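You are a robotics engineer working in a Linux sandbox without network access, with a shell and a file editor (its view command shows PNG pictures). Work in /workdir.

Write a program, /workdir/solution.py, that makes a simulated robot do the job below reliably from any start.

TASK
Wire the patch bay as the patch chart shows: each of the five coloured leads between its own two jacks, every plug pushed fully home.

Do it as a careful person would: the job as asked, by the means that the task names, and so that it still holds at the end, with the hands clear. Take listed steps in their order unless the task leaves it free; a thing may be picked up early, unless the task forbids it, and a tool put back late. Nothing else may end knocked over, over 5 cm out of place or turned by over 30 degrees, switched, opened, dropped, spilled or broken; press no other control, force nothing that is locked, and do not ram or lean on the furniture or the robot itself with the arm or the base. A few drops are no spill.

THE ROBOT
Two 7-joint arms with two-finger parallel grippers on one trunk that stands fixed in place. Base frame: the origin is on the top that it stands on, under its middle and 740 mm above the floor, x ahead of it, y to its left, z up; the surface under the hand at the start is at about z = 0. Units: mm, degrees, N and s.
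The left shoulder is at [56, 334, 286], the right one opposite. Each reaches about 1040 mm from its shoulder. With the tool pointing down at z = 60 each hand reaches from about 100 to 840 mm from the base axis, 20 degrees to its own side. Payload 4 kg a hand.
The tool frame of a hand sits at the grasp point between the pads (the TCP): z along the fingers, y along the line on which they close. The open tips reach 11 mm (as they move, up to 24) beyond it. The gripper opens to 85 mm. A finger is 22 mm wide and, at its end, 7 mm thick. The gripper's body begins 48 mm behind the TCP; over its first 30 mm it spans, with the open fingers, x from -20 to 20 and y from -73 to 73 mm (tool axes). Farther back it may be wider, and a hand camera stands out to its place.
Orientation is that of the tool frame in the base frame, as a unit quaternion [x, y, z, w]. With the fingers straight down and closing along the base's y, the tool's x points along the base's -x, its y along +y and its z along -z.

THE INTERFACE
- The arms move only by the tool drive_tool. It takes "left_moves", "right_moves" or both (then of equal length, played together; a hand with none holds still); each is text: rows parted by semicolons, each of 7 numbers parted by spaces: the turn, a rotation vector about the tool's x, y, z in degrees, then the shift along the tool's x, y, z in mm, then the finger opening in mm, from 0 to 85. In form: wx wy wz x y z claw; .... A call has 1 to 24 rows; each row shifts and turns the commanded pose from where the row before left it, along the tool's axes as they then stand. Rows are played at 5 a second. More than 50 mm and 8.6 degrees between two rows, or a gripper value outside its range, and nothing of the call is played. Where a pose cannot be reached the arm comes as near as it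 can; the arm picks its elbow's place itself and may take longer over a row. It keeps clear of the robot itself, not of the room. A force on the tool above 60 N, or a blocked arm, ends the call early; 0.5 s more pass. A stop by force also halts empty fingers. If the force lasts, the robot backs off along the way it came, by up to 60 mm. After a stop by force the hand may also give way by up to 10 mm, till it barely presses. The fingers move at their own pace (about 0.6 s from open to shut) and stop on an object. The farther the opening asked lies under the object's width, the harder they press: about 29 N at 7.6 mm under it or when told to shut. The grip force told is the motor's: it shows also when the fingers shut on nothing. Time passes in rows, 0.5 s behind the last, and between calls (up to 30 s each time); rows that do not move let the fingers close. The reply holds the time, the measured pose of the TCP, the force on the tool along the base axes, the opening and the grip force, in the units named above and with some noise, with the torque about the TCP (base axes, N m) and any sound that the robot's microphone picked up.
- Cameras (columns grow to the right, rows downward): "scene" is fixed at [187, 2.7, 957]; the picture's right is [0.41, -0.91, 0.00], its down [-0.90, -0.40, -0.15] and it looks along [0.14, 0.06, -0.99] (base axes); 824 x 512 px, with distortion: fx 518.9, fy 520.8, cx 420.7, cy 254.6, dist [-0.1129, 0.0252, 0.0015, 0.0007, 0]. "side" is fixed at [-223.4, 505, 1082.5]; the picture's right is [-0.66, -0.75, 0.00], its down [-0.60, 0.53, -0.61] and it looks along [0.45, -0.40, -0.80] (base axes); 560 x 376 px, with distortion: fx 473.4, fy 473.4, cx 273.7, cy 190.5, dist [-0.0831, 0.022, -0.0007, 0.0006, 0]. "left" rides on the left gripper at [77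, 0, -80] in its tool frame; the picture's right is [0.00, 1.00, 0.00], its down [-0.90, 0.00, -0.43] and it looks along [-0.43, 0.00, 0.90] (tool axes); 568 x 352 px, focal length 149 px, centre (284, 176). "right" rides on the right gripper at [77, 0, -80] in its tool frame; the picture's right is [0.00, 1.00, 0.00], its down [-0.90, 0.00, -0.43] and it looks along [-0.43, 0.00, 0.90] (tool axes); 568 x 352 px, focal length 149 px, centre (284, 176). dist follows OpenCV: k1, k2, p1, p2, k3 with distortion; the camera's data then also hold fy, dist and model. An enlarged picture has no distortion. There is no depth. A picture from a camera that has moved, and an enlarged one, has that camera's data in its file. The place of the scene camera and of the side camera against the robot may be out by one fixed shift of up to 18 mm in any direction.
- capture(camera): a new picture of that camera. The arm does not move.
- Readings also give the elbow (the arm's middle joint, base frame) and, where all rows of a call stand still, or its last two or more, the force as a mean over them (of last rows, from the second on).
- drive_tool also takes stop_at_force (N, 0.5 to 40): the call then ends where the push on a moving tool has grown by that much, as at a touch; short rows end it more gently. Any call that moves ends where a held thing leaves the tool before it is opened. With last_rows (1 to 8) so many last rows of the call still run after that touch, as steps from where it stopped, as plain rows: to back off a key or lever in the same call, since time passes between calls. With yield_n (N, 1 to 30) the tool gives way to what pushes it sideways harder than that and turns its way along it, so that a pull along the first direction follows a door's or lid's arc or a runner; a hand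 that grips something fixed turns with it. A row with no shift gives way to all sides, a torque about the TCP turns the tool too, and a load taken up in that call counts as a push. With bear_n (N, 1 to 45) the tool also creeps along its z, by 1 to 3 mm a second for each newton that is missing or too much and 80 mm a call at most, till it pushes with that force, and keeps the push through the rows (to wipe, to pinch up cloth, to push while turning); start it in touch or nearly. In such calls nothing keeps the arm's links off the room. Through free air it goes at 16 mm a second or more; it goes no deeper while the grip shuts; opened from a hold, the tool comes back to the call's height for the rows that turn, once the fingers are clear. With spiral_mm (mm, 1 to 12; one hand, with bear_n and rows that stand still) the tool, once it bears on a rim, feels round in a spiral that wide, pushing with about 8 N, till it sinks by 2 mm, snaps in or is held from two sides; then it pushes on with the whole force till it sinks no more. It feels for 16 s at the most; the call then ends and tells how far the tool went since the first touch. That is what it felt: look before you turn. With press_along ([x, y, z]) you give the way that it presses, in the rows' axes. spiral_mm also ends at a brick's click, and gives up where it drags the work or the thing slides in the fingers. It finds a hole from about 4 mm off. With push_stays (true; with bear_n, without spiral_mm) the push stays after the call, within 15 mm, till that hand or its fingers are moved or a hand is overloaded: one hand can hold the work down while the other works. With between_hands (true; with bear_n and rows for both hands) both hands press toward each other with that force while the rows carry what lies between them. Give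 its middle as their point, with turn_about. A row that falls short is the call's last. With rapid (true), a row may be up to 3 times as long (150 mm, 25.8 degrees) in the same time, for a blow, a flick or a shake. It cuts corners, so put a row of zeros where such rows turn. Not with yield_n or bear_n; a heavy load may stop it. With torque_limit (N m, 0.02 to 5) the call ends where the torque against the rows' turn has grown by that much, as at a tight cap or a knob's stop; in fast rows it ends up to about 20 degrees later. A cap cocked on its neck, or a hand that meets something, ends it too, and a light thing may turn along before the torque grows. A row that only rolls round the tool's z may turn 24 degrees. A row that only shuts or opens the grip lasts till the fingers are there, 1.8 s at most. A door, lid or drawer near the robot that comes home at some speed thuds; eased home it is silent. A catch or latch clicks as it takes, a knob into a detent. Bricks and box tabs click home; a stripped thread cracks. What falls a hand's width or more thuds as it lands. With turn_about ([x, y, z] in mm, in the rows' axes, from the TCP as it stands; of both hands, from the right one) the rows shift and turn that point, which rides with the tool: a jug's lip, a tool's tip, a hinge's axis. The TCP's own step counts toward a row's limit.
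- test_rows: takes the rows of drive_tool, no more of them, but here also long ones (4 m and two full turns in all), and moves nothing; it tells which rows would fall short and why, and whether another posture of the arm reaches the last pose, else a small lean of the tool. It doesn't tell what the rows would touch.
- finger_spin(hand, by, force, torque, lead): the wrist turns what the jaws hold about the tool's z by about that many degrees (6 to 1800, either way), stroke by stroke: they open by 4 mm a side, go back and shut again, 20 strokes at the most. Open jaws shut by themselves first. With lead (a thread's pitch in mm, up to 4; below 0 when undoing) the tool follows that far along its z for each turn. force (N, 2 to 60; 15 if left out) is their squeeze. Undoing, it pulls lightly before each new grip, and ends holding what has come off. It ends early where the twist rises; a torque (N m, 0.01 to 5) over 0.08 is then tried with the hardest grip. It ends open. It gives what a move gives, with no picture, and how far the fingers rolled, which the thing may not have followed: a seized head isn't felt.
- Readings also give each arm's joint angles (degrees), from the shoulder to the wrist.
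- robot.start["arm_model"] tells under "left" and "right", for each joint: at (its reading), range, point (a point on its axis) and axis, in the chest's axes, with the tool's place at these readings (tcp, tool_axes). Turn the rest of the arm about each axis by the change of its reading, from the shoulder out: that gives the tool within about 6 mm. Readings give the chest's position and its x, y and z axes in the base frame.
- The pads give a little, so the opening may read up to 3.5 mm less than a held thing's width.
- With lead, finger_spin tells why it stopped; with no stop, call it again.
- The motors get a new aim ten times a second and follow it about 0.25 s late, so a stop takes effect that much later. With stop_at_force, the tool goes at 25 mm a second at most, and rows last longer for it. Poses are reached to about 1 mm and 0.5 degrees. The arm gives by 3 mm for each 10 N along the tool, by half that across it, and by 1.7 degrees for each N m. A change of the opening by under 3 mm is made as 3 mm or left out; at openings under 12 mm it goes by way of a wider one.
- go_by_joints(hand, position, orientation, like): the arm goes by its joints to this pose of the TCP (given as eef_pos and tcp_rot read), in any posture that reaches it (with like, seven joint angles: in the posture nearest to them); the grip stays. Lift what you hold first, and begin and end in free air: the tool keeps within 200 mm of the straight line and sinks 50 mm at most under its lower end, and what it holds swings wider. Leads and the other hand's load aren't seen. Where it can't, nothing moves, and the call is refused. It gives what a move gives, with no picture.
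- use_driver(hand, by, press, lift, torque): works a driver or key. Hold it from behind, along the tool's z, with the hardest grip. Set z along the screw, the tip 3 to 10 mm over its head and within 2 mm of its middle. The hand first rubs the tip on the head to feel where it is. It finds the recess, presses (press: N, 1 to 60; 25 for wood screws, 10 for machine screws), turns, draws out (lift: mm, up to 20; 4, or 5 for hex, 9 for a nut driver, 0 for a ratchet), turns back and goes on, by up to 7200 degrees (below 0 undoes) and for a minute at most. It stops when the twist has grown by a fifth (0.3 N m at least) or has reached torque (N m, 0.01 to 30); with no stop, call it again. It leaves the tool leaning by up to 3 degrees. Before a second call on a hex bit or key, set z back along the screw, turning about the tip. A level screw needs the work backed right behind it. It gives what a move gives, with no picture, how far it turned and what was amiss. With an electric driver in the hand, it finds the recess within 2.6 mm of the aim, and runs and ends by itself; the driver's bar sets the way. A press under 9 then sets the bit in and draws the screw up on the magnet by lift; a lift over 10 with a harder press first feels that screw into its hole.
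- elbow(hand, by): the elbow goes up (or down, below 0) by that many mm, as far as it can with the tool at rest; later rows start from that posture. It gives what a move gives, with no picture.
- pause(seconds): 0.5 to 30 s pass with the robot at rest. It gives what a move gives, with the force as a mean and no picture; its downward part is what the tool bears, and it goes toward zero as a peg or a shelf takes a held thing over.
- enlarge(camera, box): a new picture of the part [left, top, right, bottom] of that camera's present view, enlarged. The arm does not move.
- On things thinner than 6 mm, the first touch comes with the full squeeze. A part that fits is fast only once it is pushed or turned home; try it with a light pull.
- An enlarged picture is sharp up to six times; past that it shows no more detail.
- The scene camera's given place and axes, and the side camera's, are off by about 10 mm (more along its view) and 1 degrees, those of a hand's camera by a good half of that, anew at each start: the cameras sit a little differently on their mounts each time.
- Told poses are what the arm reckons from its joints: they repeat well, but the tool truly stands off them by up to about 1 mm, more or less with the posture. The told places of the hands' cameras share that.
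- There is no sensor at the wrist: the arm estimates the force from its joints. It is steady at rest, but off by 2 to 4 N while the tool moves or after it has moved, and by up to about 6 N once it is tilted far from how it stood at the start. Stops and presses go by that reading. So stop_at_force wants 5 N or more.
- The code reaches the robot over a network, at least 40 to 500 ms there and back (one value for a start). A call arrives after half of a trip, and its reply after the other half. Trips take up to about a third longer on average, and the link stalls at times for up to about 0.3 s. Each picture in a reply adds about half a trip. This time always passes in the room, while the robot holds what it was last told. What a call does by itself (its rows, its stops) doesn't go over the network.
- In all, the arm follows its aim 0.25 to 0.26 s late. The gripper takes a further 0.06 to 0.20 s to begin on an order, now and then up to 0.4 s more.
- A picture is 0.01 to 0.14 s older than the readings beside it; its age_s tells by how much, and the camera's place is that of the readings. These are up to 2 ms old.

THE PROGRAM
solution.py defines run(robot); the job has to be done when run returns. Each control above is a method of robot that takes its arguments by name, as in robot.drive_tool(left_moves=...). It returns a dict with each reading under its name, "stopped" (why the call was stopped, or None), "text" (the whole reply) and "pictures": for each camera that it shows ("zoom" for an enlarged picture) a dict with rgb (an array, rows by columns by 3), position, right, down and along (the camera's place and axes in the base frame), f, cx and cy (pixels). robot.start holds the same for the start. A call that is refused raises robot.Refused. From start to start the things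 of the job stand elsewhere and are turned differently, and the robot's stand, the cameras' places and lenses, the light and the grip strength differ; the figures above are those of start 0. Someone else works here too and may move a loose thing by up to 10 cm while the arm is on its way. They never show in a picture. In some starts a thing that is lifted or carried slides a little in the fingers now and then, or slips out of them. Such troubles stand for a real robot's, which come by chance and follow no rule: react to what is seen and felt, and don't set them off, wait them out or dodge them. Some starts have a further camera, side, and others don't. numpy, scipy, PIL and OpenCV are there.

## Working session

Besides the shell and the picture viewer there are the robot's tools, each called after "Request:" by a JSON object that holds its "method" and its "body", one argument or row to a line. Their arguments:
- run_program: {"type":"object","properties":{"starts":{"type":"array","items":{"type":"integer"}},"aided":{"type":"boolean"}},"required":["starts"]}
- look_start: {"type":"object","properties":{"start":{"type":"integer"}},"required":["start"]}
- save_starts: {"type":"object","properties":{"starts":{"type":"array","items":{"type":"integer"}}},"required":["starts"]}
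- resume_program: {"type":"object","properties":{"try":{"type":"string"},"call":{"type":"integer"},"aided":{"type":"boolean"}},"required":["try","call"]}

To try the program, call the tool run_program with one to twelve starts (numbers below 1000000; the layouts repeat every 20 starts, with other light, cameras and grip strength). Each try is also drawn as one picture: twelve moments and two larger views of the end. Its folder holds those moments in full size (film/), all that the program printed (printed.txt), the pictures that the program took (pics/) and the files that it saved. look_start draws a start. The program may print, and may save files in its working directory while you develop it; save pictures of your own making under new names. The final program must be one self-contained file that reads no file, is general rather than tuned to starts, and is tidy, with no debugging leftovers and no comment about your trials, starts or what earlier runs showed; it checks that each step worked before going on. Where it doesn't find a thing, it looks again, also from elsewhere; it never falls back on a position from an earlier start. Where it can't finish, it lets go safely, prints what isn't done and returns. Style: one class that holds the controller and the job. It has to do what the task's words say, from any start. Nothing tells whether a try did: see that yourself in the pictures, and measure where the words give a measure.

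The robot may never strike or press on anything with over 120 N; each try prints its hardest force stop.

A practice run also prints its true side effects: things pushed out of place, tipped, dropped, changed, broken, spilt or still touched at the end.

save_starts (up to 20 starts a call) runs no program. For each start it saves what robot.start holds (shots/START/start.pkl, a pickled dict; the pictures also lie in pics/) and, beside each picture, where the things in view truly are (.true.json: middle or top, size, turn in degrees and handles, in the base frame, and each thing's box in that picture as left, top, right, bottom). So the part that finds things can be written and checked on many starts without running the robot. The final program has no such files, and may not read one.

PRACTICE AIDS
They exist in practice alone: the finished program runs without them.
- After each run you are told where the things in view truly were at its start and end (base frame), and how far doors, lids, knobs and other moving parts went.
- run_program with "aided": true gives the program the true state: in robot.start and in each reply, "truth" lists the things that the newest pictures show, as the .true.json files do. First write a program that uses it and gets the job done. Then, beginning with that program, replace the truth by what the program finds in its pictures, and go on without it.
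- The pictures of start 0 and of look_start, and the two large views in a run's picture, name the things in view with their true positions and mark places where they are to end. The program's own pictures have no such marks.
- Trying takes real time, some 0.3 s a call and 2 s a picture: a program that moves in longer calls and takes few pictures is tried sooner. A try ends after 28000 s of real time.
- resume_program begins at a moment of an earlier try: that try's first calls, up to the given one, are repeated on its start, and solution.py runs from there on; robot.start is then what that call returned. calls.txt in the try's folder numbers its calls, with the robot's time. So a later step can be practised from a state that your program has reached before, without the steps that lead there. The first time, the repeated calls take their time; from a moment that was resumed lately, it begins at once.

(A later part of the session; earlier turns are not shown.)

```bash
cd /workdir; ls; cat build.sh; wc -l src/*.py; cat src/z_dev.py
```

```text
base.py
bays.pkl
build.sh
ch.py
charts.pkl
col.py
det.pkl
dev.py
e1.py
e2.py
e3.py
e4.py
ed.py
exp1.py
exp2.py
exp3.py
exp4.py
exp5.py
feas.py
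insp.pkl
insp3.pkl
kin.py
lg.sh
mont.py
off1.py
pairs.pkl
pics
runs
shots
shp.py
solution.py
src
src_bak_0040
src_bak_0250
src_bak_0430
src_bak_1950
src_bak_2300
src_onehand
start0
t1.py
t2.py
t_c2.py
t_cal.py
t_cal2.py
t_cal3.py
t_cal4.py
t_col.py
t_cord.py
t_d1.py
t_d2.py
t_dbg.py
t_det.py
t_det2.py
t_f.py
t_f2.py
t_f3.py
t_f4.py
t_f5.py
t_f6.py
t_find.py
t_free.py
t_ft.py
t_h3.py
t_h4.py
t_hang.py
t_hang2.py
t_hold.py
t_hold2.py
t_hook.py
t_insp.py
t_insp2.py
t_insp3.py
t_insp4.py
t_jack.py
t_lay.py
t_loop.py
t_pair.py
t_plan.py
t_set.py
t_shape.py
t_stuck.py
t_sw.py
t_trk.py
t_trk2.py
t_trk3.py
t_trk4.py
t_v2.py
t_v3.py
t_view.py
t_wall.py
t_wall2.py
t_wall3.py
t_z.py
tile.py
tr.py
trk.pkl
trk2.pkl
v
vis1.py
x1.py
x10.py
x11.py
x12.py
x2.py
x3.py
x4.py
x5.py
x6.py
x7.py
x8.py
x9.py
#!/bin/sh
cat src/[a-y]_*.py src/z_dev.py $1 > solution.py && python -c "import solution"
   331 src/a_head.py
   273 src/b_arm.py
   123 src/c_move.py
   293 src/d_see.py
   355 src/e_plugs.py
   270 src/f_plan.py
   584 src/g_job.py
   162 src/z_dev.py
    27 src/z_test1.py
  2418 total


import sys, pickle, time, functools, traceback
np.set_printoptions(precision=1, suppress=True, linewidth=200)
MAX_PLACES = 14


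class Proxy:
    def __init__(self, robot):
        self._r = robot; self.start = robot.start; self.Refused = robot.Refused; self.n = 0; self.zooms = 0; self.truth = None; self.t = 0
    def __getattr__(self, name):
        def call(**kw):
            try: r = getattr(self._r, name)(**kw)
            except self.Refused as e:
                print("    !! refused after call", self.n, name, str(e)[:400], {k: np.round(v, 2).tolist() for k, v in kw.items() if k in ("position", "like")}); raise
            self.n += 1
            self.t = r.get("t", self.t); self.truth = r.get("truth", self.truth)
            if name == "enlarge": self.zooms += 1
            if r.get("stopped") and "stop_at_force" not in kw: print("    !! call", self.n, r["stopped"])
            if "heard" in r["text"] and "snap" not in r["text"]: print("    !! call", self.n, r["text"][r["text"].index("heard"):][:60])
            return r
        return call


class Dev(PatchBayJob):
    pics = []
    places = 0
    STATE = "openings parked active casts print_map mounts bay chart wiring seated loose cords desk setbacks proud freed snagged".split()
    def say(self, *a): print(f"[{self.robot.n} t{self.robot.t:.0f} r{time.time()-self.t0:.0f}]", *a, flush=True)
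    def true_plugs(self, colour):
        return [t for t in self.robot.truth or [] if t["name"] == colour + " plug"]
    def photograph(self, hand, points, radius):
        p = super().photograph(hand, points, radius)
        self.pics.append(dict(p, rgb=None, zoom=self.robot.zooms, call=self.robot.n, hand=hand, tool=self.tool(hand), truth=self.robot.truth, bay=self.bay.copy(), tag=getattr(self, "tag", None)))
        self.tag = None
        return p
    def calibrate(self, hand):
        ok = super().calibrate(hand); self.say("calib", hand, ok, np.round(self.mounts.get(hand, 0), 2).tolist(), self.bay); return ok
    def best_match(self, *a):
        r = super().best_match(*a); self.last_quality = [*getattr(self, "last_quality", [0])[-1:], r[1]]; return r
    def search(self, *a, **k):
        r = super().search(*a, **k); self.found = getattr(self, "found", [])[-11:] + [r]; return r
    def survey(self, target, *a, **k):
        ok = super().survey(target, *a, **k)
        self.say("survey", self.active, self.in_bay(target[:3])[:2].round(), "" if ok else "SURVEY FAILED", " ".join(k[0] + str(np.r_[self.in_bay(p[:3]) + UP * BAY_TOP, wrap(p[3] - self.bay[2]), p[4]].round().astype(int).tolist()).replace(" ", "") for k, v in self.loose.items() for p in v)); return ok
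    def wire(self, colour, variety=0.0):
        self.states[self.robot.n] = pickle.dumps({k: getattr(self, k) for k in self.STATE})
        self.places += 1
        if self.places > MAX_PLACES: raise RuntimeError("dev cap")
        self.colour = colour; self.say("WIRE", colour); super().wire(colour, variety)
    def best_pick(self, options_of):
        plan = super().best_pick(options_of)
        if plan and "grasp" in plan: self.say(" pick", plan["hand"], "cost %.1f" % plan["cost"], "angle", plan["grasp"]["hold"][3], "roll", plan["grasp"]["roll"], "head %.0f" % wrap(plan["route"][3][3] - self.bay[2]), "swing" * (plan["swing"] is not None))
        elif plan: self.say(" CORD PICK", plan["hand"], "cost %.1f" % plan["cost"], plan["route"][-1])
        else: self.say(" NO PICK", self.loose[self.colour])
        return plan
    def fetch_out(self, colour):
        n = len(self.cords[colour]); super().fetch_out(colour); self.say("  FETCHED", n, self.trail[-8:])
    def begin(self, plan):
        r = super().begin(plan)
        if "spot" in plan: self.say(" show", plan["hand"], "first", plan["first"], {h[0]: (w["jack"], round(wrap(w["stance"][3] - self.bay[2])), int(w["hold"][3]), "anew" * ("anew" in w)) for h, w in plan["ways"].items()}, "cost %.1f" % plan["cost"], "heads %.0f/%.0f" % (wrap(plan["route"][0][3] - self.bay[2]), wrap(plan["stance"][3] - self.bay[2])), "z %.0f slant %.0f" % (plan["spot"][2], plan["route"][0][5]), "swing" * (plan["swing"] is not None), "" if r else "FAILED")
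        elif not r: self.say("  BEGIN FAILED", plan["hand"], plan["swing"] is not None, self.stance(plan["hand"]), plan["route"][0], self.readings["stopped"])
        return r
    def park(self, hand):
        super().park(hand)
        if hand not in self.parked: self.say("  PARK FAILED", hand, self.stance(hand), self.readings[hand + "_joint angles"])
    def wriggle(self, hand, *a):
        n = self.robot.n; r = super().wriggle(hand, *a)
        if self.robot.n - n > 1 or not r: self.say("  WRIGGLE", r, sys._getframe(1).f_code.co_name, self.trail[n - self.robot.n:] if self.robot.n > n else "")
        return r
    def stand_over(self, hand, jack, hold):
        r = super().stand_over(hand, jack, hold)
        if not r: self.say("  NO STAND OVER", hand, jack, hold, self.stance(hand), [(round(wrap(w["stance"][3] - self.bay[2])), round(w["cost"], 1)) for w in self.insertions(hand, jack, hold)], self.readings[hand + "_joint angles"], self.anchor)
        return r
    def track_bay(self, picture, *a, **k):
        old = self.bay.copy(); r = super().track_bay(picture, *a, **k)
        if np.abs(self.bay - old).max() > 6: self.say("  BAY", self.bay - old, np.round(self.last_quality, 2).tolist(), "true", [(t["centre"], t["yaw"]) for t in self.robot.truth or [] if t["name"] == "patch bay"], self.bay)
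        return r
    def lift(self, hand, colour, plug, hold):
        r = super().lift(hand, colour, plug, hold)
        if r is not hold or self.tool(hand)[0][2] < 400: self.say("  LIFT", r, self.stance(hand), self.readings["stopped"], self.readings[hand + "_contact_force"], self.readings[hand + "_opening"])
        return r
    def work_free(self, hand, plug):
        n = self.robot.n; r = super().work_free(hand, plug); self.say("  WORK FREE", r, self.cord_entry(plug), "calls", self.robot.n - n, self.in_bay(self.tool(hand)[0])); return r
    def find_hanging(self, pictures, colour, near, reach):
        p, plain = super().find_hanging(pictures, colour, near, reach); tr = ""
        for q in self.pics[-2:]: q["tag"] = ("hang", colour, near, reach)
        for t in self.true_plugs(colour):
            d = plug_points(p, (10,))[0] - t["centre"]
            if t["centre"][2] < 400: tr = ("true tilt", t.get("tilt"), "err", d @ turned(self.stance(self.active)[3]))
        self.say("  hang", "NONE" * bool(plain < (1.65 if reach > 50 else 1.85)), "off", (p[:3] - near) @ turned(self.stance(self.active)[3]), "tilt %.0f@%.0f plain %.2f" % (p[4] + 90, wrap(p[3] - self.stance(self.active)[3]), plain), *tr); return p, plain
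    def catch(self, hand, *a):
        r = super().catch(hand, *a)
        if r is None: self.say("  CATCH FAILED", self.trail[-5:])
        else: self.say("  caught angle", r[3], "head %.0f" % wrap(self.stance(hand)[3] - self.bay[2]), self.stance(hand)[4:])
        return r
    def hand_over(self, hand, low): self.say("  HAND OVER"); super().hand_over(hand, low)
    def take_seated(self, jack): self.say("  PULL", jack); return super().take_seated(jack)
    def sight(self, plan, colour):
        r = super().sight(plan, colour)
        if r is None: self.say("  NOT SIGHTED", self.loose[colour], self.readings["stopped"])
        return r
    def take(self, plan, plug):
        g = super().take(plan, plug)
        if g is None: self.say("  TAKE FAILED", self.trail[-5:], plug)
        return g
    def drive(self, hand, rows, **guard):
        r = super().drive(hand, rows, **guard); self.trail = getattr(self, "trail", [])[-8:] + [(self.robot.n, round(self.readings[hand + "_opening"]), round(self.readings[hand + "_eef_pos"][2]), "stop" * (not r))]
        self.steps = getattr(self, "steps", [])[-30:] + [(self.stance(hand)[2], self.force(hand), guard)]; return r
    def rise_of(self, views, jack):
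        r = super().rise_of(views, jack); self.rises.append("%d:%.0f/%.2f/%.2f" % (jack, *r)); return r
    def inspect(self):
        self.rises = []; old = set(self.seated); super().inspect(); self.say("inspect", " ".join(self.rises), "STRUCK" * bool(old - set(self.seated)), old - set(self.seated) or "", self.proud or "")
    def measure_hold(self, hand, hold):
        self.tag = ("hold", self.colour, hold); r = super().measure_hold(hand, hold); h, fit = max(self.found, key=lambda e: e[1])
        place, axes = self.tool(hand); tr = ""
        for t in self.true_plugs(self.colour):
            c = (np.array(t["centre"]) - place) @ axes
            if np.linalg.norm(c) < 60: tr = ("true", t.get("tilt"), "dcentre", held_point(h, 10) - c)
        self.hold_text = (round(hold[3]), h - hold, "%.2f" % fit, "tilt %.1f" % np.degrees(np.arccos(-(axes @ hold_way(h))[2])), *tr)
        if r is None or fit < 1.15 or abs(h[3] - hold[3]) > 10: self.say("  HOLD", "NONE" * (r is None), *self.hold_text)
        return r
    def line_up(self, hand, jack, hold):
        r = super().line_up(hand, jack, hold); self.line_text = (jack, self.bay, np.round(self.last_quality, 2).tolist(), *getattr(self, "hold_text", ()))
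        if r is None: self.say("  LINE UP FAILED", *self.line_text, self.readings[hand + "_opening"])
        return r
    def enter(self, hand, home, offsets):
        self.steps = []; r = super().enter(hand, home, offsets); tips = np.array([z - home[2] - PIN_LENGTH for z, _, guard in self.steps if guard])
        if r is None: self.tag = "stuck"; self.photograph(hand, home[:3] - 25 * UP, 45.0)
        if r is None or len(tips) > 1: self.say("  ENTER", "MISSED" if r is None else "", tips, *self.line_text)
        return r
    def push_home(self, hand, home, rest, most):
        self.steps = []; r = super().push_home(hand, home, rest, most)
        steps = [[round(float(x), 1) for x in (z - home[2], (f - rest)[2], np.linalg.norm((f - rest)[:2]))] for z, f, _ in self.steps]
        if not r: self.tag = "stuck"; self.photograph(hand, home[:3] - 25 * UP, 45.0)
        self.say(("  push" if most < 25 else "  REPUSHED") if r else "  PUSH FAILED", steps, *getattr(self, "line_text", ())[:1], "head %.0f" % wrap(home[3] - self.bay[2]), *getattr(self, "hold_text", ())); return r
    def wiring_order(self):
        r = super().wiring_order(); self.say("order", " ".join(c[0] for c in r)); return r
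    def lay_down(self, hand): super().lay_down(hand); self.say("  LAID DOWN", self.in_bay(self.tool(hand)[0]))


def resumed(robot, name, call):
    J = Dev.__new__(Dev); P = Proxy(robot); now = robot.start
    P.start = pickle.load(open(f"/workdir/runs/{name}/log.pkl", "rb")).get("start") or pickle.load(open(f"/workdir/shots/{name.split('start')[1]}/start.pkl", "rb"))
    J.__init__(P); J.readings = now; P.n = call; J.t0 = time.time(); J.pics = []; J.states = {}
    states = pickle.load(open(f"/workdir/runs/{name}/log.pkl", "rb"))["states"]
    for k, v in pickle.loads(states[max(c for c in states if c <= call)]).items(): setattr(J, k, v)
    return J


def finish(J, todo):
    try:
        todo()
    except Exception:
        print(traceback.format_exc()[-900:] if "dev cap" not in traceback.format_exc() else "DEV CAP")
    pickle.dump({"pics": J.pics, "states": J.states, "start": J.robot.start}, open("log.pkl", "wb"))
    J.say("END seated", len(J.seated), "places", J.places)


def run(robot):
    J = Dev(Proxy(robot)); J.t0 = time.time(); J.pics = []; J.states = {}
    finish(J, J.run)
```

```bash
cd /workdir; cat src/a_head.py src/b_arm.py
```

```text
"""Wire a patch bay as its chart shows.

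One hand lifts a lead by a plug and the other catches that plug's twin as it
hangs. Both hold them at a slant, stand them upright and push them into their
jacks in turn. The hand cameras find the bay, the chart and the plugs, and every
move is tried on a model of the arms and the desk before it is made.

Lengths are in mm. A "stance" is a pose of the tool as six numbers: x, y, z,
heading (the side that the camera is on), lean (about that heading) and slant
(of the fingers toward that heading), the angles in degrees.
"""
from itertools import cycle, islice, permutations, product

import cv2
import numpy as np
from scipy.optimize import least_squares, linear_sum_assignment
from scipy.spatial.transform import Rotation

HANDS = ("left", "right")
OWN_SIDE = {"left": 70.0, "right": -70.0}       # the heading in which each arm works most freely
UP = np.array([0.0, 0.0, 1.0])
TOOL_DOWN = np.diag([1.0, -1.0, -1.0])
CAMERA_AT = np.array([77.0, 0.0, -80.0])

# The bay, in its own frame: origin in the middle of its top, y toward the outputs.
BAY_HALF = np.array([137.0, 67.0])
BAY_TOP = 53.0
JACK_PITCH = 39.0
JACKS = np.array([[JACK_PITCH * (col - 2.5), 24.0 * row, 0.0] for row in (1, -1) for col in range(6)])
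MAP_STEP = 0.5      # between the spots of the map that is kept of its top

# The chart, in its own frame: origin in the middle of its front foot, y toward its back.
CHART_LEAN = np.radians(26.5)
CHART_HALF_WIDTH, CHART_TOP = 210.0, 265.0
WALL_BEHIND, WALL_ASKEW = 163.0, 0.12       # the least room to the wall, and how much of it a mm sideways may cost
CHART_PANEL_AT, CHART_PANEL_HALF = 197.0, np.array([127.0, 68.0])
CHART_DOTS = JACKS[:, :2] * 1.025

# A plug, along its axis from the middle of its barrel.
BARREL_RADIUS, PIN_RADIUS, CORD_RADIUS = 7.0, 3.175, 2.2
BOOT_END, BOOT_MIDDLE, BARREL_HALF, PIN_TIP = -28.0, -22.5, 18.0, 48.0
PIN_LENGTH = PIN_TIP - BARREL_HALF
HANG = np.array([64.0, 0.0, 293.0])         # from a hanging plug to the tool that holds its twin upright
HANG_PER_TILT = np.array([-0.2, 0.0, 0.62])  # what each degree of that twin's tilt adds to it


def plug_outline():
    """Points of a plug's outline: along its axis, across, off toward its rim, weight and slope of each.

    Rows of the first kind lie on its sides, the others on the far half or the near half of a rim.
    """
    profile = [*((t, BARREL_RADIUS, 1.0, 0.0) for t in np.linspace(-16, 16, 9)),
               *((t, PIN_RADIUS, 0.8, 0.0) for t in (21, 25, 29, 33, 37, 41, 43, 45)),
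               *((t, 3.3 + 0.16 * (t + 26), 0.5, 0.16) for t in (-26, -23.5, -21)),
               (46.7, 2.75, 1.5, -0.9), (47.4, 2.1, 1.5, -1.1)]
    sides = [(t, s * r, 0.0, weight, s * slope) for s in (-1, 1) for t, r, weight, slope in profile]
    outer, near = ([(t, s * u, np.sqrt(r * r - u * u), weight, 0.0) for s in (-1, 1) for t, r, u, weight in rims] for rims in (
        ((18, 7, 4.3, 1), (18, 7, 5.6, 1), (-18, 6.6, 5.4, 1), (48, 1.5, 0.3, 1.5), (48, 1.5, 0.9, 1.5)),
        ((18, 7, 0.8, 1), (18, 7, 2.3, 1), (-18, 4.6, 0.8, 1), (-18, 4.6, 2.6, 1), (-28, 3, 0.5, 1.5), (-28, 3, 1.5, 1.5))))
    return np.array(sides + outer + near), np.repeat([0, 1, 2], [len(sides), len(outer), len(near)])


OUTLINE, OUTLINE_KIND = plug_outline()

# Colours as log(R/G) and log(B/G), counted from those of the bay's grey top.
HUES = {"green": (-0.66, -0.52), "blue": (-0.38, 0.58), "white": (0.01, -0.04),
        "red": (0.95, -0.1), "yellow": (0.2, -1.1)}

PAD_HALF, PAD_END = 11.0, 23.5
AHEAD = 7.0         # how far the middle of a held barrel is ahead of the pads' contact
GAP = 23.0          # finger opening round a plug
WIDE_GAP = 40.0     # finger opening round a hanging plug
SAFE_Z = 260.0      # tool height for travel, over the cords of the finished leads
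WAIT_AWAY = 150.0   # how far from the jack of its twin a held plug waits its turn
TETHER = 300.0      # how far a hand that holds a plug may be from that plug's twin
HANG_HEIGHTS = (480.0, 420.0, 360.0)    # tool heights at which a held lead hangs free
HOVER = 82.0        # a held pin's height over the bay while it is lined up
PATIENCE = 7000.0   # seconds after which no further try at a lead is begun
GIVE = 0.18         # how far the arm gives for each newton

# Angles between the fingers and a plug, each with a cost; from 90 on it has to be caught anew for its jack.
GRASP_ANGLES = ((45.0, 0.0), (55.0, 0.4), (35.0, 0.8), (66.0, 1.5), (90.0, 5.0), (110.0, 5.5), (135.0, 6.0))
CATCH_ANGLES, CATCH_DEPTH = ((45.0, 0.0), (35.0, 0.6), (55.0, 0.8)), 9.0
# Ways to hold a lead up: the turn from the heading in which the hand goes on, the slant and a cost.
HANGERS = ((0, -45.0, 0.0), (0, -10.0, 0.4), (-40, -45.0, 0.7), (40, -45.0, 0.7), (-80, -45.0, 1.5), (80, -45.0, 1.5))
# The ways to tug at a cord under the bay: the turn from straight out, and the rise.
TUGS = ((0, 60.0), (35, 60.0), (20, 85.0), (55, 65.0), (0, 75.0))
# The ways to slip out from under a cord: back, sideways and up, and changes of heading, lean and steepness.
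SLIPS = ((40, 0, -30, 0, 0, 45), (70, 0, -30, 0, 0, 0), (30, 50, -20, 40, 0, 20), (30, -50, -20, -40, 0, 20),
         (0, 0, 20, 0, 0, -25), (20, 40, 0, 0, 40, 0), (20, -40, 0, 0, -40, 0), (-40, 0, -30, 0, 0, 30))
# The tries at a jack: where the pin feels for its mouth, toward the camera and sideways, and from
# which side, counted from the bay's nearer edge, it first sweeps cords away.
TRIES = (([(0, 0), (-3, 0), (3, 0)], None), ([(0, 0), (-5.5, 0), (0, 3), (0, -3), (5.5, 0)], 0),
         ([(0, 0), (-3, 0), (3, 0)], 60), ([(0, 0), (-3, 2.5), (-3, -2.5), (3, 2.5), (3, -2.5)], -60),
         ([(0, 0), (-3, 0), (3, 0)], 180))


def mirrored(balls, axis):
    balls = np.array(balls, float)
    other = balls.copy()
    other[:, axis] *= -1
    return np.vstack([balls, other])


# The hand as balls (x, y, z, radius) in the tool frame, the fingers' ends first.
HAND_BALLS = np.vstack([
    mirrored(mirrored([[6.5, 14.5, 19, 4.5], [6, 15.5, 9, 6], [6, 16.5, -3, 7], [6, 17.5, -14, 7]], 0), 1),
    mirrored(mirrored([[6, 30.5, -24, 9], [11, 18, -26, 10], [6, 43, -42, 11], [6, 55, -64, 13],
                       [10, 16, -48, 12], [6, 40, -76, 13]], 0), 1),
    mirrored([[-43, 8, -86, 16], [-43, 8, -112, 16], [60, 28, -135, 29]], 1),
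    [[79, 0, -94, 26], [52, 0, -112, 18], [55, 0, -150, 30], [0, 0, -105, 43], [0, 0, -140, 45],
     [0, 0, -180, 45], [0, 0, -220, 48], [0, 0, -265, 56], [0, 0, -310, 58]]])
FINGER_BALLS = 16
WRIST_OVERBENT = np.radians(-20.0)      # from beyond this the wrist can't swing back with the hand pointing down
ARM_RADII = np.array([60.0, 78.0, 62.0, 54.0, 60.0])    # upper arm, elbow, forearm twice and wrist


def other_than(hand):
    return HANDS[hand == "left"]


def unit(v):
    return v / np.linalg.norm(v, axis=-1, keepdims=True)


def level(heading):
    """The level unit vector of a heading."""
    angle = np.radians(heading)
    return np.stack([np.cos(angle), np.sin(angle), np.zeros_like(angle)], -1)


def heading_of(v):
    return np.degrees(np.arctan2(v[..., 1], v[..., 0]))


def wrap(angle):
    return (angle + 180.0) % 360.0 - 180.0


def turned(heading):
    """The axes, as columns, of a level frame with this heading."""
    x = level(np.asarray(heading, float))
    return np.stack([x, np.cross(UP, x), np.broadcast_to(UP, x.shape)], -1)


def axes_of(stance):
    angles = np.asarray(stance, float)[..., 3:] * [1, 1, -1]
    matrix = Rotation.from_euler("ZXY", angles.reshape(-1, 3), degrees=True).as_matrix()
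    return matrix.reshape(angles.shape + (3,)) @ TOOL_DOWN


def stance_of(place, axes):
    turn = axes @ TOOL_DOWN
    angles = [np.arctan2(-turn[..., 0, 1], turn[..., 1, 1]), np.arcsin(np.clip(turn[..., 2, 1], -1, 1)),
              np.arctan2(turn[..., 2, 0], turn[..., 2, 2])]
    return np.concatenate([place, np.degrees(np.stack(angles, -1))], -1)


def stance_with(point, place, heading, slant, lean=0.0):
    """The stance that puts a point of the tool frame at a place."""
    stance = np.r_[0.0, 0.0, 0.0, heading, lean, slant]
    stance[:3] = place - axes_of(stance) @ point
    return stance


def shifted(stance, shift):
    return stance + np.r_[shift, 0.0, 0.0, 0.0]


def raised(stance, height):
    return shifted(stance, UP * max(height - stance[2], 0.0))


def backed(stance, far):
    """A stance drawn back as nearly upward as the plane of the pads allows."""
    closing = axes_of(stance)[:, 1]
    return shifted(stance, far * unit(UP - closing[2] * closing))


def drawn_back(stance, far):
    """A stance drawn back along the fingers."""
    return shifted(stance, -far * axes_of(stance)[:, 2])


def side_steps(stance, sweep):
    """Two stances for a pair of pictures, to the left and right of one."""
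    return [shifted(stance, axes_of(stance)[:, 1] * sweep * side) for side in (-0.5, 0.5)]


def in_rows(stances, step=45.0, turn=7.5):
    """Cuts the straight ways between stances into steps that fit a row each."""
    rows = [stances[0]]
    for a, b in zip(stances, stances[1:]):
        coupling = np.sqrt(1 + np.abs(np.sin(np.radians([a[4], b[4]]))).max())      # a lean lets heading and slant add up
        count = max(np.linalg.norm(b[:3] - a[:3]) / step, coupling * np.linalg.norm(b[3:] - a[3:]) / turn)
        if count > 1e-6:
            rows.extend(np.linspace(a, b, int(np.ceil(count)) + 1)[1:])
    return np.array(rows)


def to_segment(points, a, b):
    along = np.clip((points - a) @ (b - a) / ((b - a) @ (b - a)), 0.0, 1.0)
    return np.linalg.norm(points - a - along[..., None] * (b - a), axis=-1)


def project(picture, points):
    ray = points - picture["position"]
    depth = np.maximum(ray @ picture["along"], 1.0)
    x, y = ray @ picture["right"] / depth, ray @ picture["down"] / depth
    if "dist" in picture:
        r2 = np.minimum(x * x + y * y, 1.5)
        gain = 1 + picture["dist"][0] * r2 + picture["dist"][1] * r2 * r2
        x, y = x * gain, y * gain
    return np.stack([picture["cx"] + picture["f"] * x,
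                     picture["cy"] + picture.get("fy", picture["f"]) * y], -1)


def ray_of(picture, pixel):
    x, y = (np.asarray(pixel) - [picture["cx"], picture["cy"]]).T / picture["f"]
    return unit(picture["along"] + np.multiply.outer(x, picture["right"]) + np.multiply.outer(y, picture["down"]))


def sample(picture, image, points, how=cv2.INTER_LINEAR):
    """An image's values where the points lie in it; 0 outside it."""
    pixels = project(picture, points).astype(np.float32)
    values = cv2.remap(image, pixels.reshape(-1, *pixels.shape[-2:]), None, how)
    return values.reshape(points.shape[:-1] + image.shape[2:])


def grid(half, step):
    """Points of the plane z = 0 round its origin, as rows by columns by 3."""
    x, y = np.meshgrid(*(np.arange(-round(h / step), round(h / step) + 1) * step for h in half))
    return np.stack([x, y, np.zeros_like(x)], -1)


TOP_SPOTS = grid(BAY_HALF - [14, 3], MAP_STEP)


def log_grey(picture):
    return np.log(picture["rgb"].astype(np.float32).mean(2) + 8)


def log_hue(rgb, cast=(0.0, 0.0)):
    """log(R/G) and log(B/G) less a camera's cast, and the log of the brightest channel."""
    log = np.log(rgb.astype(np.float32) + 8)
    return log[..., 0] - log[..., 1] - cast[0], log[..., 2] - log[..., 1] - cast[1], log.max(-1)


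def hold_way(hold):
    """The way that the pin points in the tool frame.

    A hold is the barrel's place there, the pin's angle from the fingers and its skew toward one pad.
    """
    angle, skew = np.radians(hold[..., 3]), np.radians(hold[..., 4])
    return np.stack([np.sin(angle) * np.cos(skew), np.sin(skew), np.cos(angle) * np.cos(skew)], -1)


def held_point(hold, along=0.0):
    """A point of a held plug's axis in the tool frame."""
    return hold[..., :3] + along * hold_way(hold)


def hold_for(angle, depth=6.0):
    """The hold with the plug at this angle and its axis this deep in the pads."""
    way = hold_way(np.array([0.0, 0.0, 0.0, angle, 0.0]))
    down = np.array([-way[2], 0.0, way[0]])
    line = (abs(down[0]) * PAD_HALF + down[2] * PAD_END - depth) * down + np.outer(np.arange(-40, 40, 0.1), way)
    on_pad = line[(np.abs(line[:, 0]) <= PAD_HALF) & (line[:, 2] <= PAD_END)]
    return np.r_[on_pad.mean(0) + AHEAD * way, angle, 0.0]


def firm(hold):
    """Whether a hold has the pin pointing well ahead and enough of the barrel between the pads to push it."""
    barrel = held_point(hold, np.arange(-BARREL_HALF, BARREL_HALF)[:, None])
    between = (np.abs(barrel[:, 0]) <= PAD_HALF) & (barrel[:, 2] <= PAD_END)
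    lowest = np.max(np.array([[PAD_HALF, 0, PAD_END], [-PAD_HALF, 0, PAD_END]]) @ hold_way(hold))
    return 20 < hold[3] < 76 and between.sum() >= 4 and held_point(hold, BARREL_HALF) @ hold_way(hold) > lowest + 4


def fine_detail(grey, blur):
    """What is left of a top view without its shading and glare; 0 where it shows nothing."""
    seen = cv2.erode((grey > 0).astype(np.float32), np.ones((5, 5)))
    smooth = cv2.GaussianBlur(grey * seen, (0, 0), blur) / (cv2.GaussianBlur(seen, (0, 0), blur) + 1e-6)
    return np.tanh((grey - smooth) / 0.25) * seen


def pin_way(plugs):
    """The way that the pin points, for plugs given as x, y, z, heading and rise."""
    rise = np.radians(plugs[..., 4:5])
    return level(plugs[..., 3]) * np.cos(rise) + UP * np.sin(rise)


def plug_points(plugs, along):
    """Points of the plugs' axes, this far from the middle of the barrel toward the pin."""
    return plugs[..., None, :3] + pin_way(plugs)[..., None, :] * np.array(along, float)[:, None]


def ramp(x, low, high):
    return np.clip((x - low) / (high - low), 0.0, 1.0)


class PatchBayJob:
    """The controller and the job."""

    def __init__(self, robot):
        self.robot = robot
        self.readings = robot.start
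        self.random = np.random.default_rng(0)
        chest, axes = np.array(robot.start["chest position"]), np.array(robot.start["chest axes"])
        self.models = {hand: self.arm_model(robot.start["arm_model"][hand], chest, axes) for hand in HANDS}
        self.openings = dict.fromkeys(HANDS, 85.0)
        self.parked = set()
        self.heard = set()      # "snap" and "pop": a plug went home, or left it
        self.active = None      # the hand at work
        self.casts = {}         # hand: its camera's colour cast
        self.print_map = None   # the fine detail of the bay's top
        self.mounts = {}        # hand: how its camera truly sits against its told place
        self.bay = None         # x, y, heading
        self.chart = None       # x, y, heading
        self.wiring = {}        # colour: its two jacks
        self.seated = {}        # jack: colour
        self.proud = {}         # jack: how far the plug in it is from home
        self.desk = []          # points known to lie on the desk
        self.anchor = None      # where the twin of the active hand's plug is held or seated
        self.droop = None       # the way in which a hanging plug's pin was seen to point, in its holder's level frame
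< truncated lines 326-353 >
...= points[-1] - turn @ point
        return turn @ model["tcp"] + shift, turn @ model["axes"], np.stack(points, 1), np.stack(spins, 1)

    def step_toward(self, hand, joints, stances):
        """One least-squares step of a batch of postures, as the arm takes it, and how far off they were."""
        place, axes, points, spins = self.forward(hand, joints)
        twist = Rotation.from_matrix(axes_of(stances) @ axes.transpose(0, 2, 1)).as_rotvec()
        error = np.hstack([(stances[:, :3] - place) / 1000, twist])
        motion = np.concatenate([np.cross(spins, place[:, None] - points) / 1000, spins], 2)
        low, high = self.models[hand]["range"].T
        free = np.ones(joints.shape)
        for _ in range(2):
            weighted = motion * free[..., None]
            system = motion.transpose(0, 2, 1) @ weighted + 1e-4 * np.eye(6)
            change = np.clip((weighted @ np.linalg.solve(system, error[..., None]))[..., 0], -0.5, 0.5)
            free[(joints + change < low) | (joints + change > high)] = 1e-4
        return np.clip(joints + change, low, high), np.linalg.norm(error * [1000, 1000, 1000, 200, 200, 200], axis=1)

    def posture(self, hand):
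        return np.radians(self.readings[hand + "_joint angles"])

    def tool(self, hand):
        axes = Rotation.from_quat(self.readings[hand + "_tcp_rot"]).as_matrix()
        return np.array(self.readings[hand + "_eef_pos"], float), axes

    def force(self, hand):
        return np.array(self.readings[hand + "_contact_force"], float)

    def stance(self, hand, near=0.0):
        """The hand's stance, with its heading within half a turn of the one given."""
        stance = stance_of(*self.tool(hand))
        stance[3] = near + wrap(stance[3] - near)
        return stance

    # ------------------------------------------------------------ clearances

    def on_bay(self, points):
        return np.r_[self.bay[:2], BAY_TOP] + points @ turned(self.bay[2]).T

    def in_bay(self, points):
        return (points - np.r_[self.bay[:2], BAY_TOP]) @ turned(self.bay[2])

    def room_distance(self, points):
        """How far points are from the bay, its plugs, the chart and the wall behind the chart."""
        local = self.in_bay(points)
        out = np.concatenate([np.abs(local[..., :2]) - BAY_HALF, local[..., 2:]], -1)
        distance = np.linalg.norm(np.maximum(out, 0), axis=-1) + np.minimum(out.max(-1), 0)
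        over = np.maximum(local[..., 2] - (BARREL_HALF - BOOT_END), 0) ** 2
        for jack in self.seated:
            aside = (local[..., 0] - JACKS[jack, 0]) ** 2 + (local[..., 1] - JACKS[jack, 1]) ** 2
            distance = np.minimum(distance, np.sqrt(aside + over) - BARREL_RADIUS)
        return np.minimum(distance, self.chart_distance(points) + 3 - 11 * ramp(points[..., 2], 60, 160))

    def chart_distance(self, points):
        """How far points are from the chart and from the wall behind it."""
        x, y, z = np.moveaxis((points - np.r_[self.chart[:2], 0]) @ turned(self.chart[2]), -1, 0)
        ahead = z * np.sin(CHART_LEAN) - y * np.cos(CHART_LEAN)
        chart = np.maximum(np.maximum(np.abs(x) - CHART_HALF_WIDTH, z - CHART_TOP), ahead)
        wall = WALL_BEHIND - WALL_ASKEW * np.maximum(np.abs(x) - CHART_HALF_WIDTH, 0) - y
        return np.minimum(chart, wall)

    def body_distance(self, hand, points):
        """How far points are from the mast, the arms' feet and the other arm, unless that is yet to be parked."""
        other = other_than(hand)
        rods = [([-100, 0, 80], [45, 0, 80], 42), ([0, 0, 0], [0, 0, 60], 48), ([0, 0, 100], [-200, 0, 950], 30)]
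        for model in self.models.values():
            rods.append((model["points"][1] * [1, 1, 0], model["points"][1], 55))
        if other != self.active:
            tool, _, joints, _ = self.forward(other, self.posture(other)[None])
            chain = [*joints[0, [1, 3, 5]], tool[0]]
            rods += [(a, b, 75) for a, b in zip(chain, chain[1:])]
        return np.min([to_segment(points, np.array(a, float), np.array(b, float)) - r for a, b, r in rods], 0)

    def hand_clearance(self, hand, places, axes):
        """The least room round the hand in each pose, or slack of its lead; the fingers' ends may touch the desk."""
        points = places[..., None, :] + HAND_BALLS[:, :3] @ np.swapaxes(axes, -1, -2)
        distance = self.room_distance(points)
        rest = points[..., FINGER_BALLS:, :]
        shoulder = self.models[hand]["points"][1]
        distance[..., FINGER_BALLS:] = np.min([distance[..., FINGER_BALLS:], rest[..., 2], self.body_distance(hand, rest),
                                               to_segment(rest, shoulder, shoulder + 300 * UP) - 65], 0)
        room = (distance - HAND_BALLS[:, 3]).min(-1)
        if self.anchor is None or not self.holds_plug(hand):
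            return room
        return np.minimum(room, TETHER - np.linalg.norm(places - self.anchor, axis=-1))

    def loops(self):
        """For each finished lead, the ends of a line round which its cord is apt to be."""
        return [self.on_bay(JACKS[jacks] + 95 * UP) for jacks in self.wiring.values() if set(jacks) <= set(self.seated)]

    def loop_cost(self, stances):
        """How deep the hand's body is among the cords of the finished leads, in each stance."""
        points = stances[:, None, :3] + HAND_BALLS[-12:, :3] @ axes_of(stances).transpose(0, 2, 1)
        aparts = [(to_segment(points, *loop) - HAND_BALLS[-12:, 3]).min(1) for loop in self.loops()]
        return sum((0.8 * ramp(apart, 70, -30) for apart in aparts), np.zeros(len(stances)))

    def setback_cost(self, stances):
        """How often something has failed near each stance, counting double where the hand was turned alike."""
        cost = np.zeros(len(stances))
        for failed in self.setbacks:
            alike = np.linalg.norm(wrap(stances[:, 3:] - failed[3:]), axis=1) < 25
            cost += ramp(np.linalg.norm(stances[:, :3] - failed[:3], axis=1), 45, 30) * (1 + alike)
        return cost

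    def arm_clearance(self, hand, joints):
        """The least room round the elbow and forearm in each posture."""
        points = self.forward(hand, joints)[2]
        points = np.stack([(points[:, 1] + 2 * points[:, 3]) / 3, points[:, 3],
                           (points[:, 3] + points[:, 4]) / 2, points[:, 4], points[:, 5]], 1)
        distance = np.min([self.room_distance(points), self.body_distance(hand, points), points[..., 2]], 0)
        return (distance - ARM_RADII).min(1)

    # ------------------------------------------------------------ planning

    def strain_of(self, hand, joints, room):
        """How near each posture is to the joints' limits, to straight or overbent joints and to the things round it."""
        angles = np.degrees(joints)
        low, high = np.degrees(self.models[hand]["range"].T)
        slack = np.minimum(angles - low, high - angles)
        return (ramp(slack.min(1), 12, 0) + 2 * ramp(slack[:, [3, 5]].min(1), 8, 0) + 2 * ramp(room, 20, 0)
                + ramp(angles[:, 3], 40, 15) + ramp(angles[:, 5], 18, 3) + 2 * ramp(angles[:, [1, 5]].min(1), -12, -35))

    def follow(self, hand, joints, routes):
        """Plays routes on the model from these postures: each one's strain, inf where it fails, and last posture."""
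        length = max(map(len, routes))
        routes = np.array([np.vstack([route, np.tile(route[-1], (length - len(route), 1))]) for route in routes])
        joints, strain = joints.copy(), np.zeros(len(routes))
        tightest = min(self.arm_clearance(hand, self.posture(hand)[None])[0] - 3, 0)
        overbent = np.minimum(joints[:, 5] - 0.1, WRIST_OVERBENT)
        for row in range(length):
            live = np.flatnonzero(np.isfinite(strain))
            if not len(live):
                break
            now = joints[live]
            for _ in range(3):
                now, error = self.step_toward(hand, now, routes[live, row])
            room = self.arm_clearance(hand, now)
            jump = np.degrees(np.abs(now - joints[live]).max(1))
            cost = self.strain_of(hand, now, room) + ramp(jump, 14, 30)
            cost[(error > 1.5) | (room < tightest) | (jump > 30) | (now[:, 5] < overbent[live])] = np.inf
            joints[live], strain[live] = now, np.maximum(strain[live], cost)
        return strain, joints

    def postures_for(self, hand, stances):
        """For each stance, elbow-up postures with the elbow swung differently; NaN where there is none."""
        foot = self.models[hand]["points"][1]
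        wrists = stances[:, :3] - 310 * axes_of(stances)[..., 2] - foot
        spin = self.models[hand]["spins"][0, 2]
        found = []
        for swing in (0, -35, 35, -70, 70):
            joints = np.tile(np.radians([0.0, 30, swing, 95, 0, 60, 0]), (len(stances), 1))
            place, _, points, _ = self.forward(hand, joints[:1])
            joints[:, 0] = np.radians(wrap(spin * (heading_of(wrists) - heading_of(points[0, 5] - foot))))
            place, axes, _, spins = self.forward(hand, joints)
            want = axes_of(stances)[..., 0]
            joints[:, 6] = np.clip(np.arctan2(np.sum(np.cross(axes[..., 0], want) * spins[:, 6], 1),
                                              np.sum(axes[..., 0] * want, 1)), -3.0, 3.0)
            for _ in range(14):
                joints, error = self.step_toward(hand, joints, stances)
            joints[(error > 0.5) | (joints[:, 5] < WRIST_OVERBENT)] = np.nan
            found.append(joints)
        return np.stack(found, 1)

    def swing_is_clear(self, hand, start, end):
        """Whether the arm stays clear, and near the straight line, while its joints go from start to end.

        A hand that holds a lead has to keep pointing down, or the cord would fall over it.
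        """
        joints = np.linspace(start, end, 25)
        places, axes, _, _ = self.forward(hand, joints)
        return (places[:, 2].min() > min(places[0, 2], places[-1, 2]) - 25
                and to_segment(places, places[0], places[-1] + 0.01).max() < 180
                and (axes[:, 2, 2].max() < -0.3 or not self.holds_plug(hand))
                and self.hand_clearance(hand, places, axes).min() > 0 and self.arm_clearance(hand, joints).min() > 0)

    def reachable(self, hand, choices, stance_in=lambda choice: choice["stance"]):
        """The choices whose stance the arm can take with room for its hand and elbow, each with the strain of it."""
        if not choices:
            return []
        stances, places = np.unique([stance_in(choice) for choice in choices], axis=0, return_inverse=True)
        postures = self.postures_for(hand, stances).reshape(-1, 7)
        room = self.arm_clearance(hand, np.nan_to_num(postures))
        strains = np.where((room > 0) & np.isfinite(postures[:, 0]), self.strain_of(hand, postures, room), np.inf)
        strains = strains.reshape(len(stances), -1).min(1)
        strains[self.hand_clearance(hand, stances[:, :3], axes_of(stances)) < 0] = np.inf
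        return [dict(choice, strain=strain) for choice, strain in zip(choices, strains[places.ravel()]) if strain < np.inf]

    def clear_batches(self, hand, options):
        """The cheapest of the options whose routes leave the hand room, some at a time."""
        clear = (option for option in sorted(options, key=lambda option: option["cost"])
                 if self.route_clearance(hand, option["route"]) >= 0)
        return islice(iter(lambda: list(islice(clear, 40)), []), 5)

    def choose(self, hand, options):
        """The cheapest option that the arm can play, with its "hand", "lead_in" and "swing" filled in; or None.

        An option has a cost and a route of stances. The hand rises, comes over the route's
        beginning, either in a straight line or by a swing of its joints, and sinks to it. Stances
        for "later" have to be within reach from the route's end once the other arm has made room.
        """
        for batch in self.clear_batches(hand, options):
            for plan in sorted(self.ways_into(hand, batch), key=lambda plan: plan["cost"]):
                if plan["swing"] is None or self.swing_is_clear(hand, self.risen_posture(hand), plan["swing"]):
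                    return plan
        return None

    def playable(self, hand, options):
        """The cheapest option whose route the hand can play from where it is; or None."""
        for batch in self.clear_batches(hand, options):
            routes = [in_rows([self.stance(hand, option["route"][0][3]), *option["route"]]) for option in batch]
            costs, _ = self.follow(hand, np.tile(self.posture(hand), (len(batch), 1)), routes)
            if np.isfinite(costs).any():
                return batch[np.argmin(costs + [option["cost"] for option in batch])]
        return None

    def ways_into(self, hand, options):
        """A plan for each way in which the arm can come to an option's route and play it."""
        here, posture = self.stance(hand), self.posture(hand)
        tightest = min(self.route_clearance(hand, [here]) - 3, 0)
        tops = np.array([raised(option["route"][0], SAFE_Z) for option in options])
        trials = []
        for option, top, postures in zip(options, tops, self.postures_for(hand, tops)):
            for laps in (-360, 0, 360):
                start = np.r_[here[:3], top[3] + wrap(here[3] - top[3]) + laps, here[4:]]
                lead_in = [start, raised(start, SAFE_Z), top]
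                if abs(start[3] - top[3]) < 300 and self.route_clearance(hand, lead_in) >= tightest:
                    trials.append((dict(option, lead_in=lead_in, swing=None), posture, len(in_rows(lead_in)) / 50))
            trials += [(dict(option, lead_in=[top], swing=joints), joints, 0.4 + np.abs(joints - posture).max() / 4)
                       for joints in postures if np.isfinite(joints).all()]
        if not trials:
            return []
        strains, ends = self.follow(hand, np.array([joints for _, joints, _ in trials]),
                                    [in_rows([*plan["lead_in"], *plan["route"]]) for plan, _, _ in trials])
        if "later" in options[0]:
            active, self.active = self.active, other_than(hand)
            strains += self.follow(hand, ends, [in_rows([plan["route"][-1], *plan["later"]]) for plan, _, _ in trials])[0]
            self.active = active
        return [dict(plan, hand=hand, cost=plan["cost"] + effort + strain)
                for (plan, _, effort), strain in zip(trials, strains) if np.isfinite(strain)]

    def risen_posture(self, hand):
        joints = self.posture(hand)[None]
        here = self.stance(hand)
        for stance in in_rows([here, raised(here, SAFE_Z)]):
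            for _ in range(2):
                joints, _ = self.step_toward(hand, joints, stance[None])
        return joints[0]

    def route_clearance(self, hand, route):
        rows = in_rows(route)
        return self.hand_clearance(hand, rows[:, :3], axes_of(rows)).min()
```

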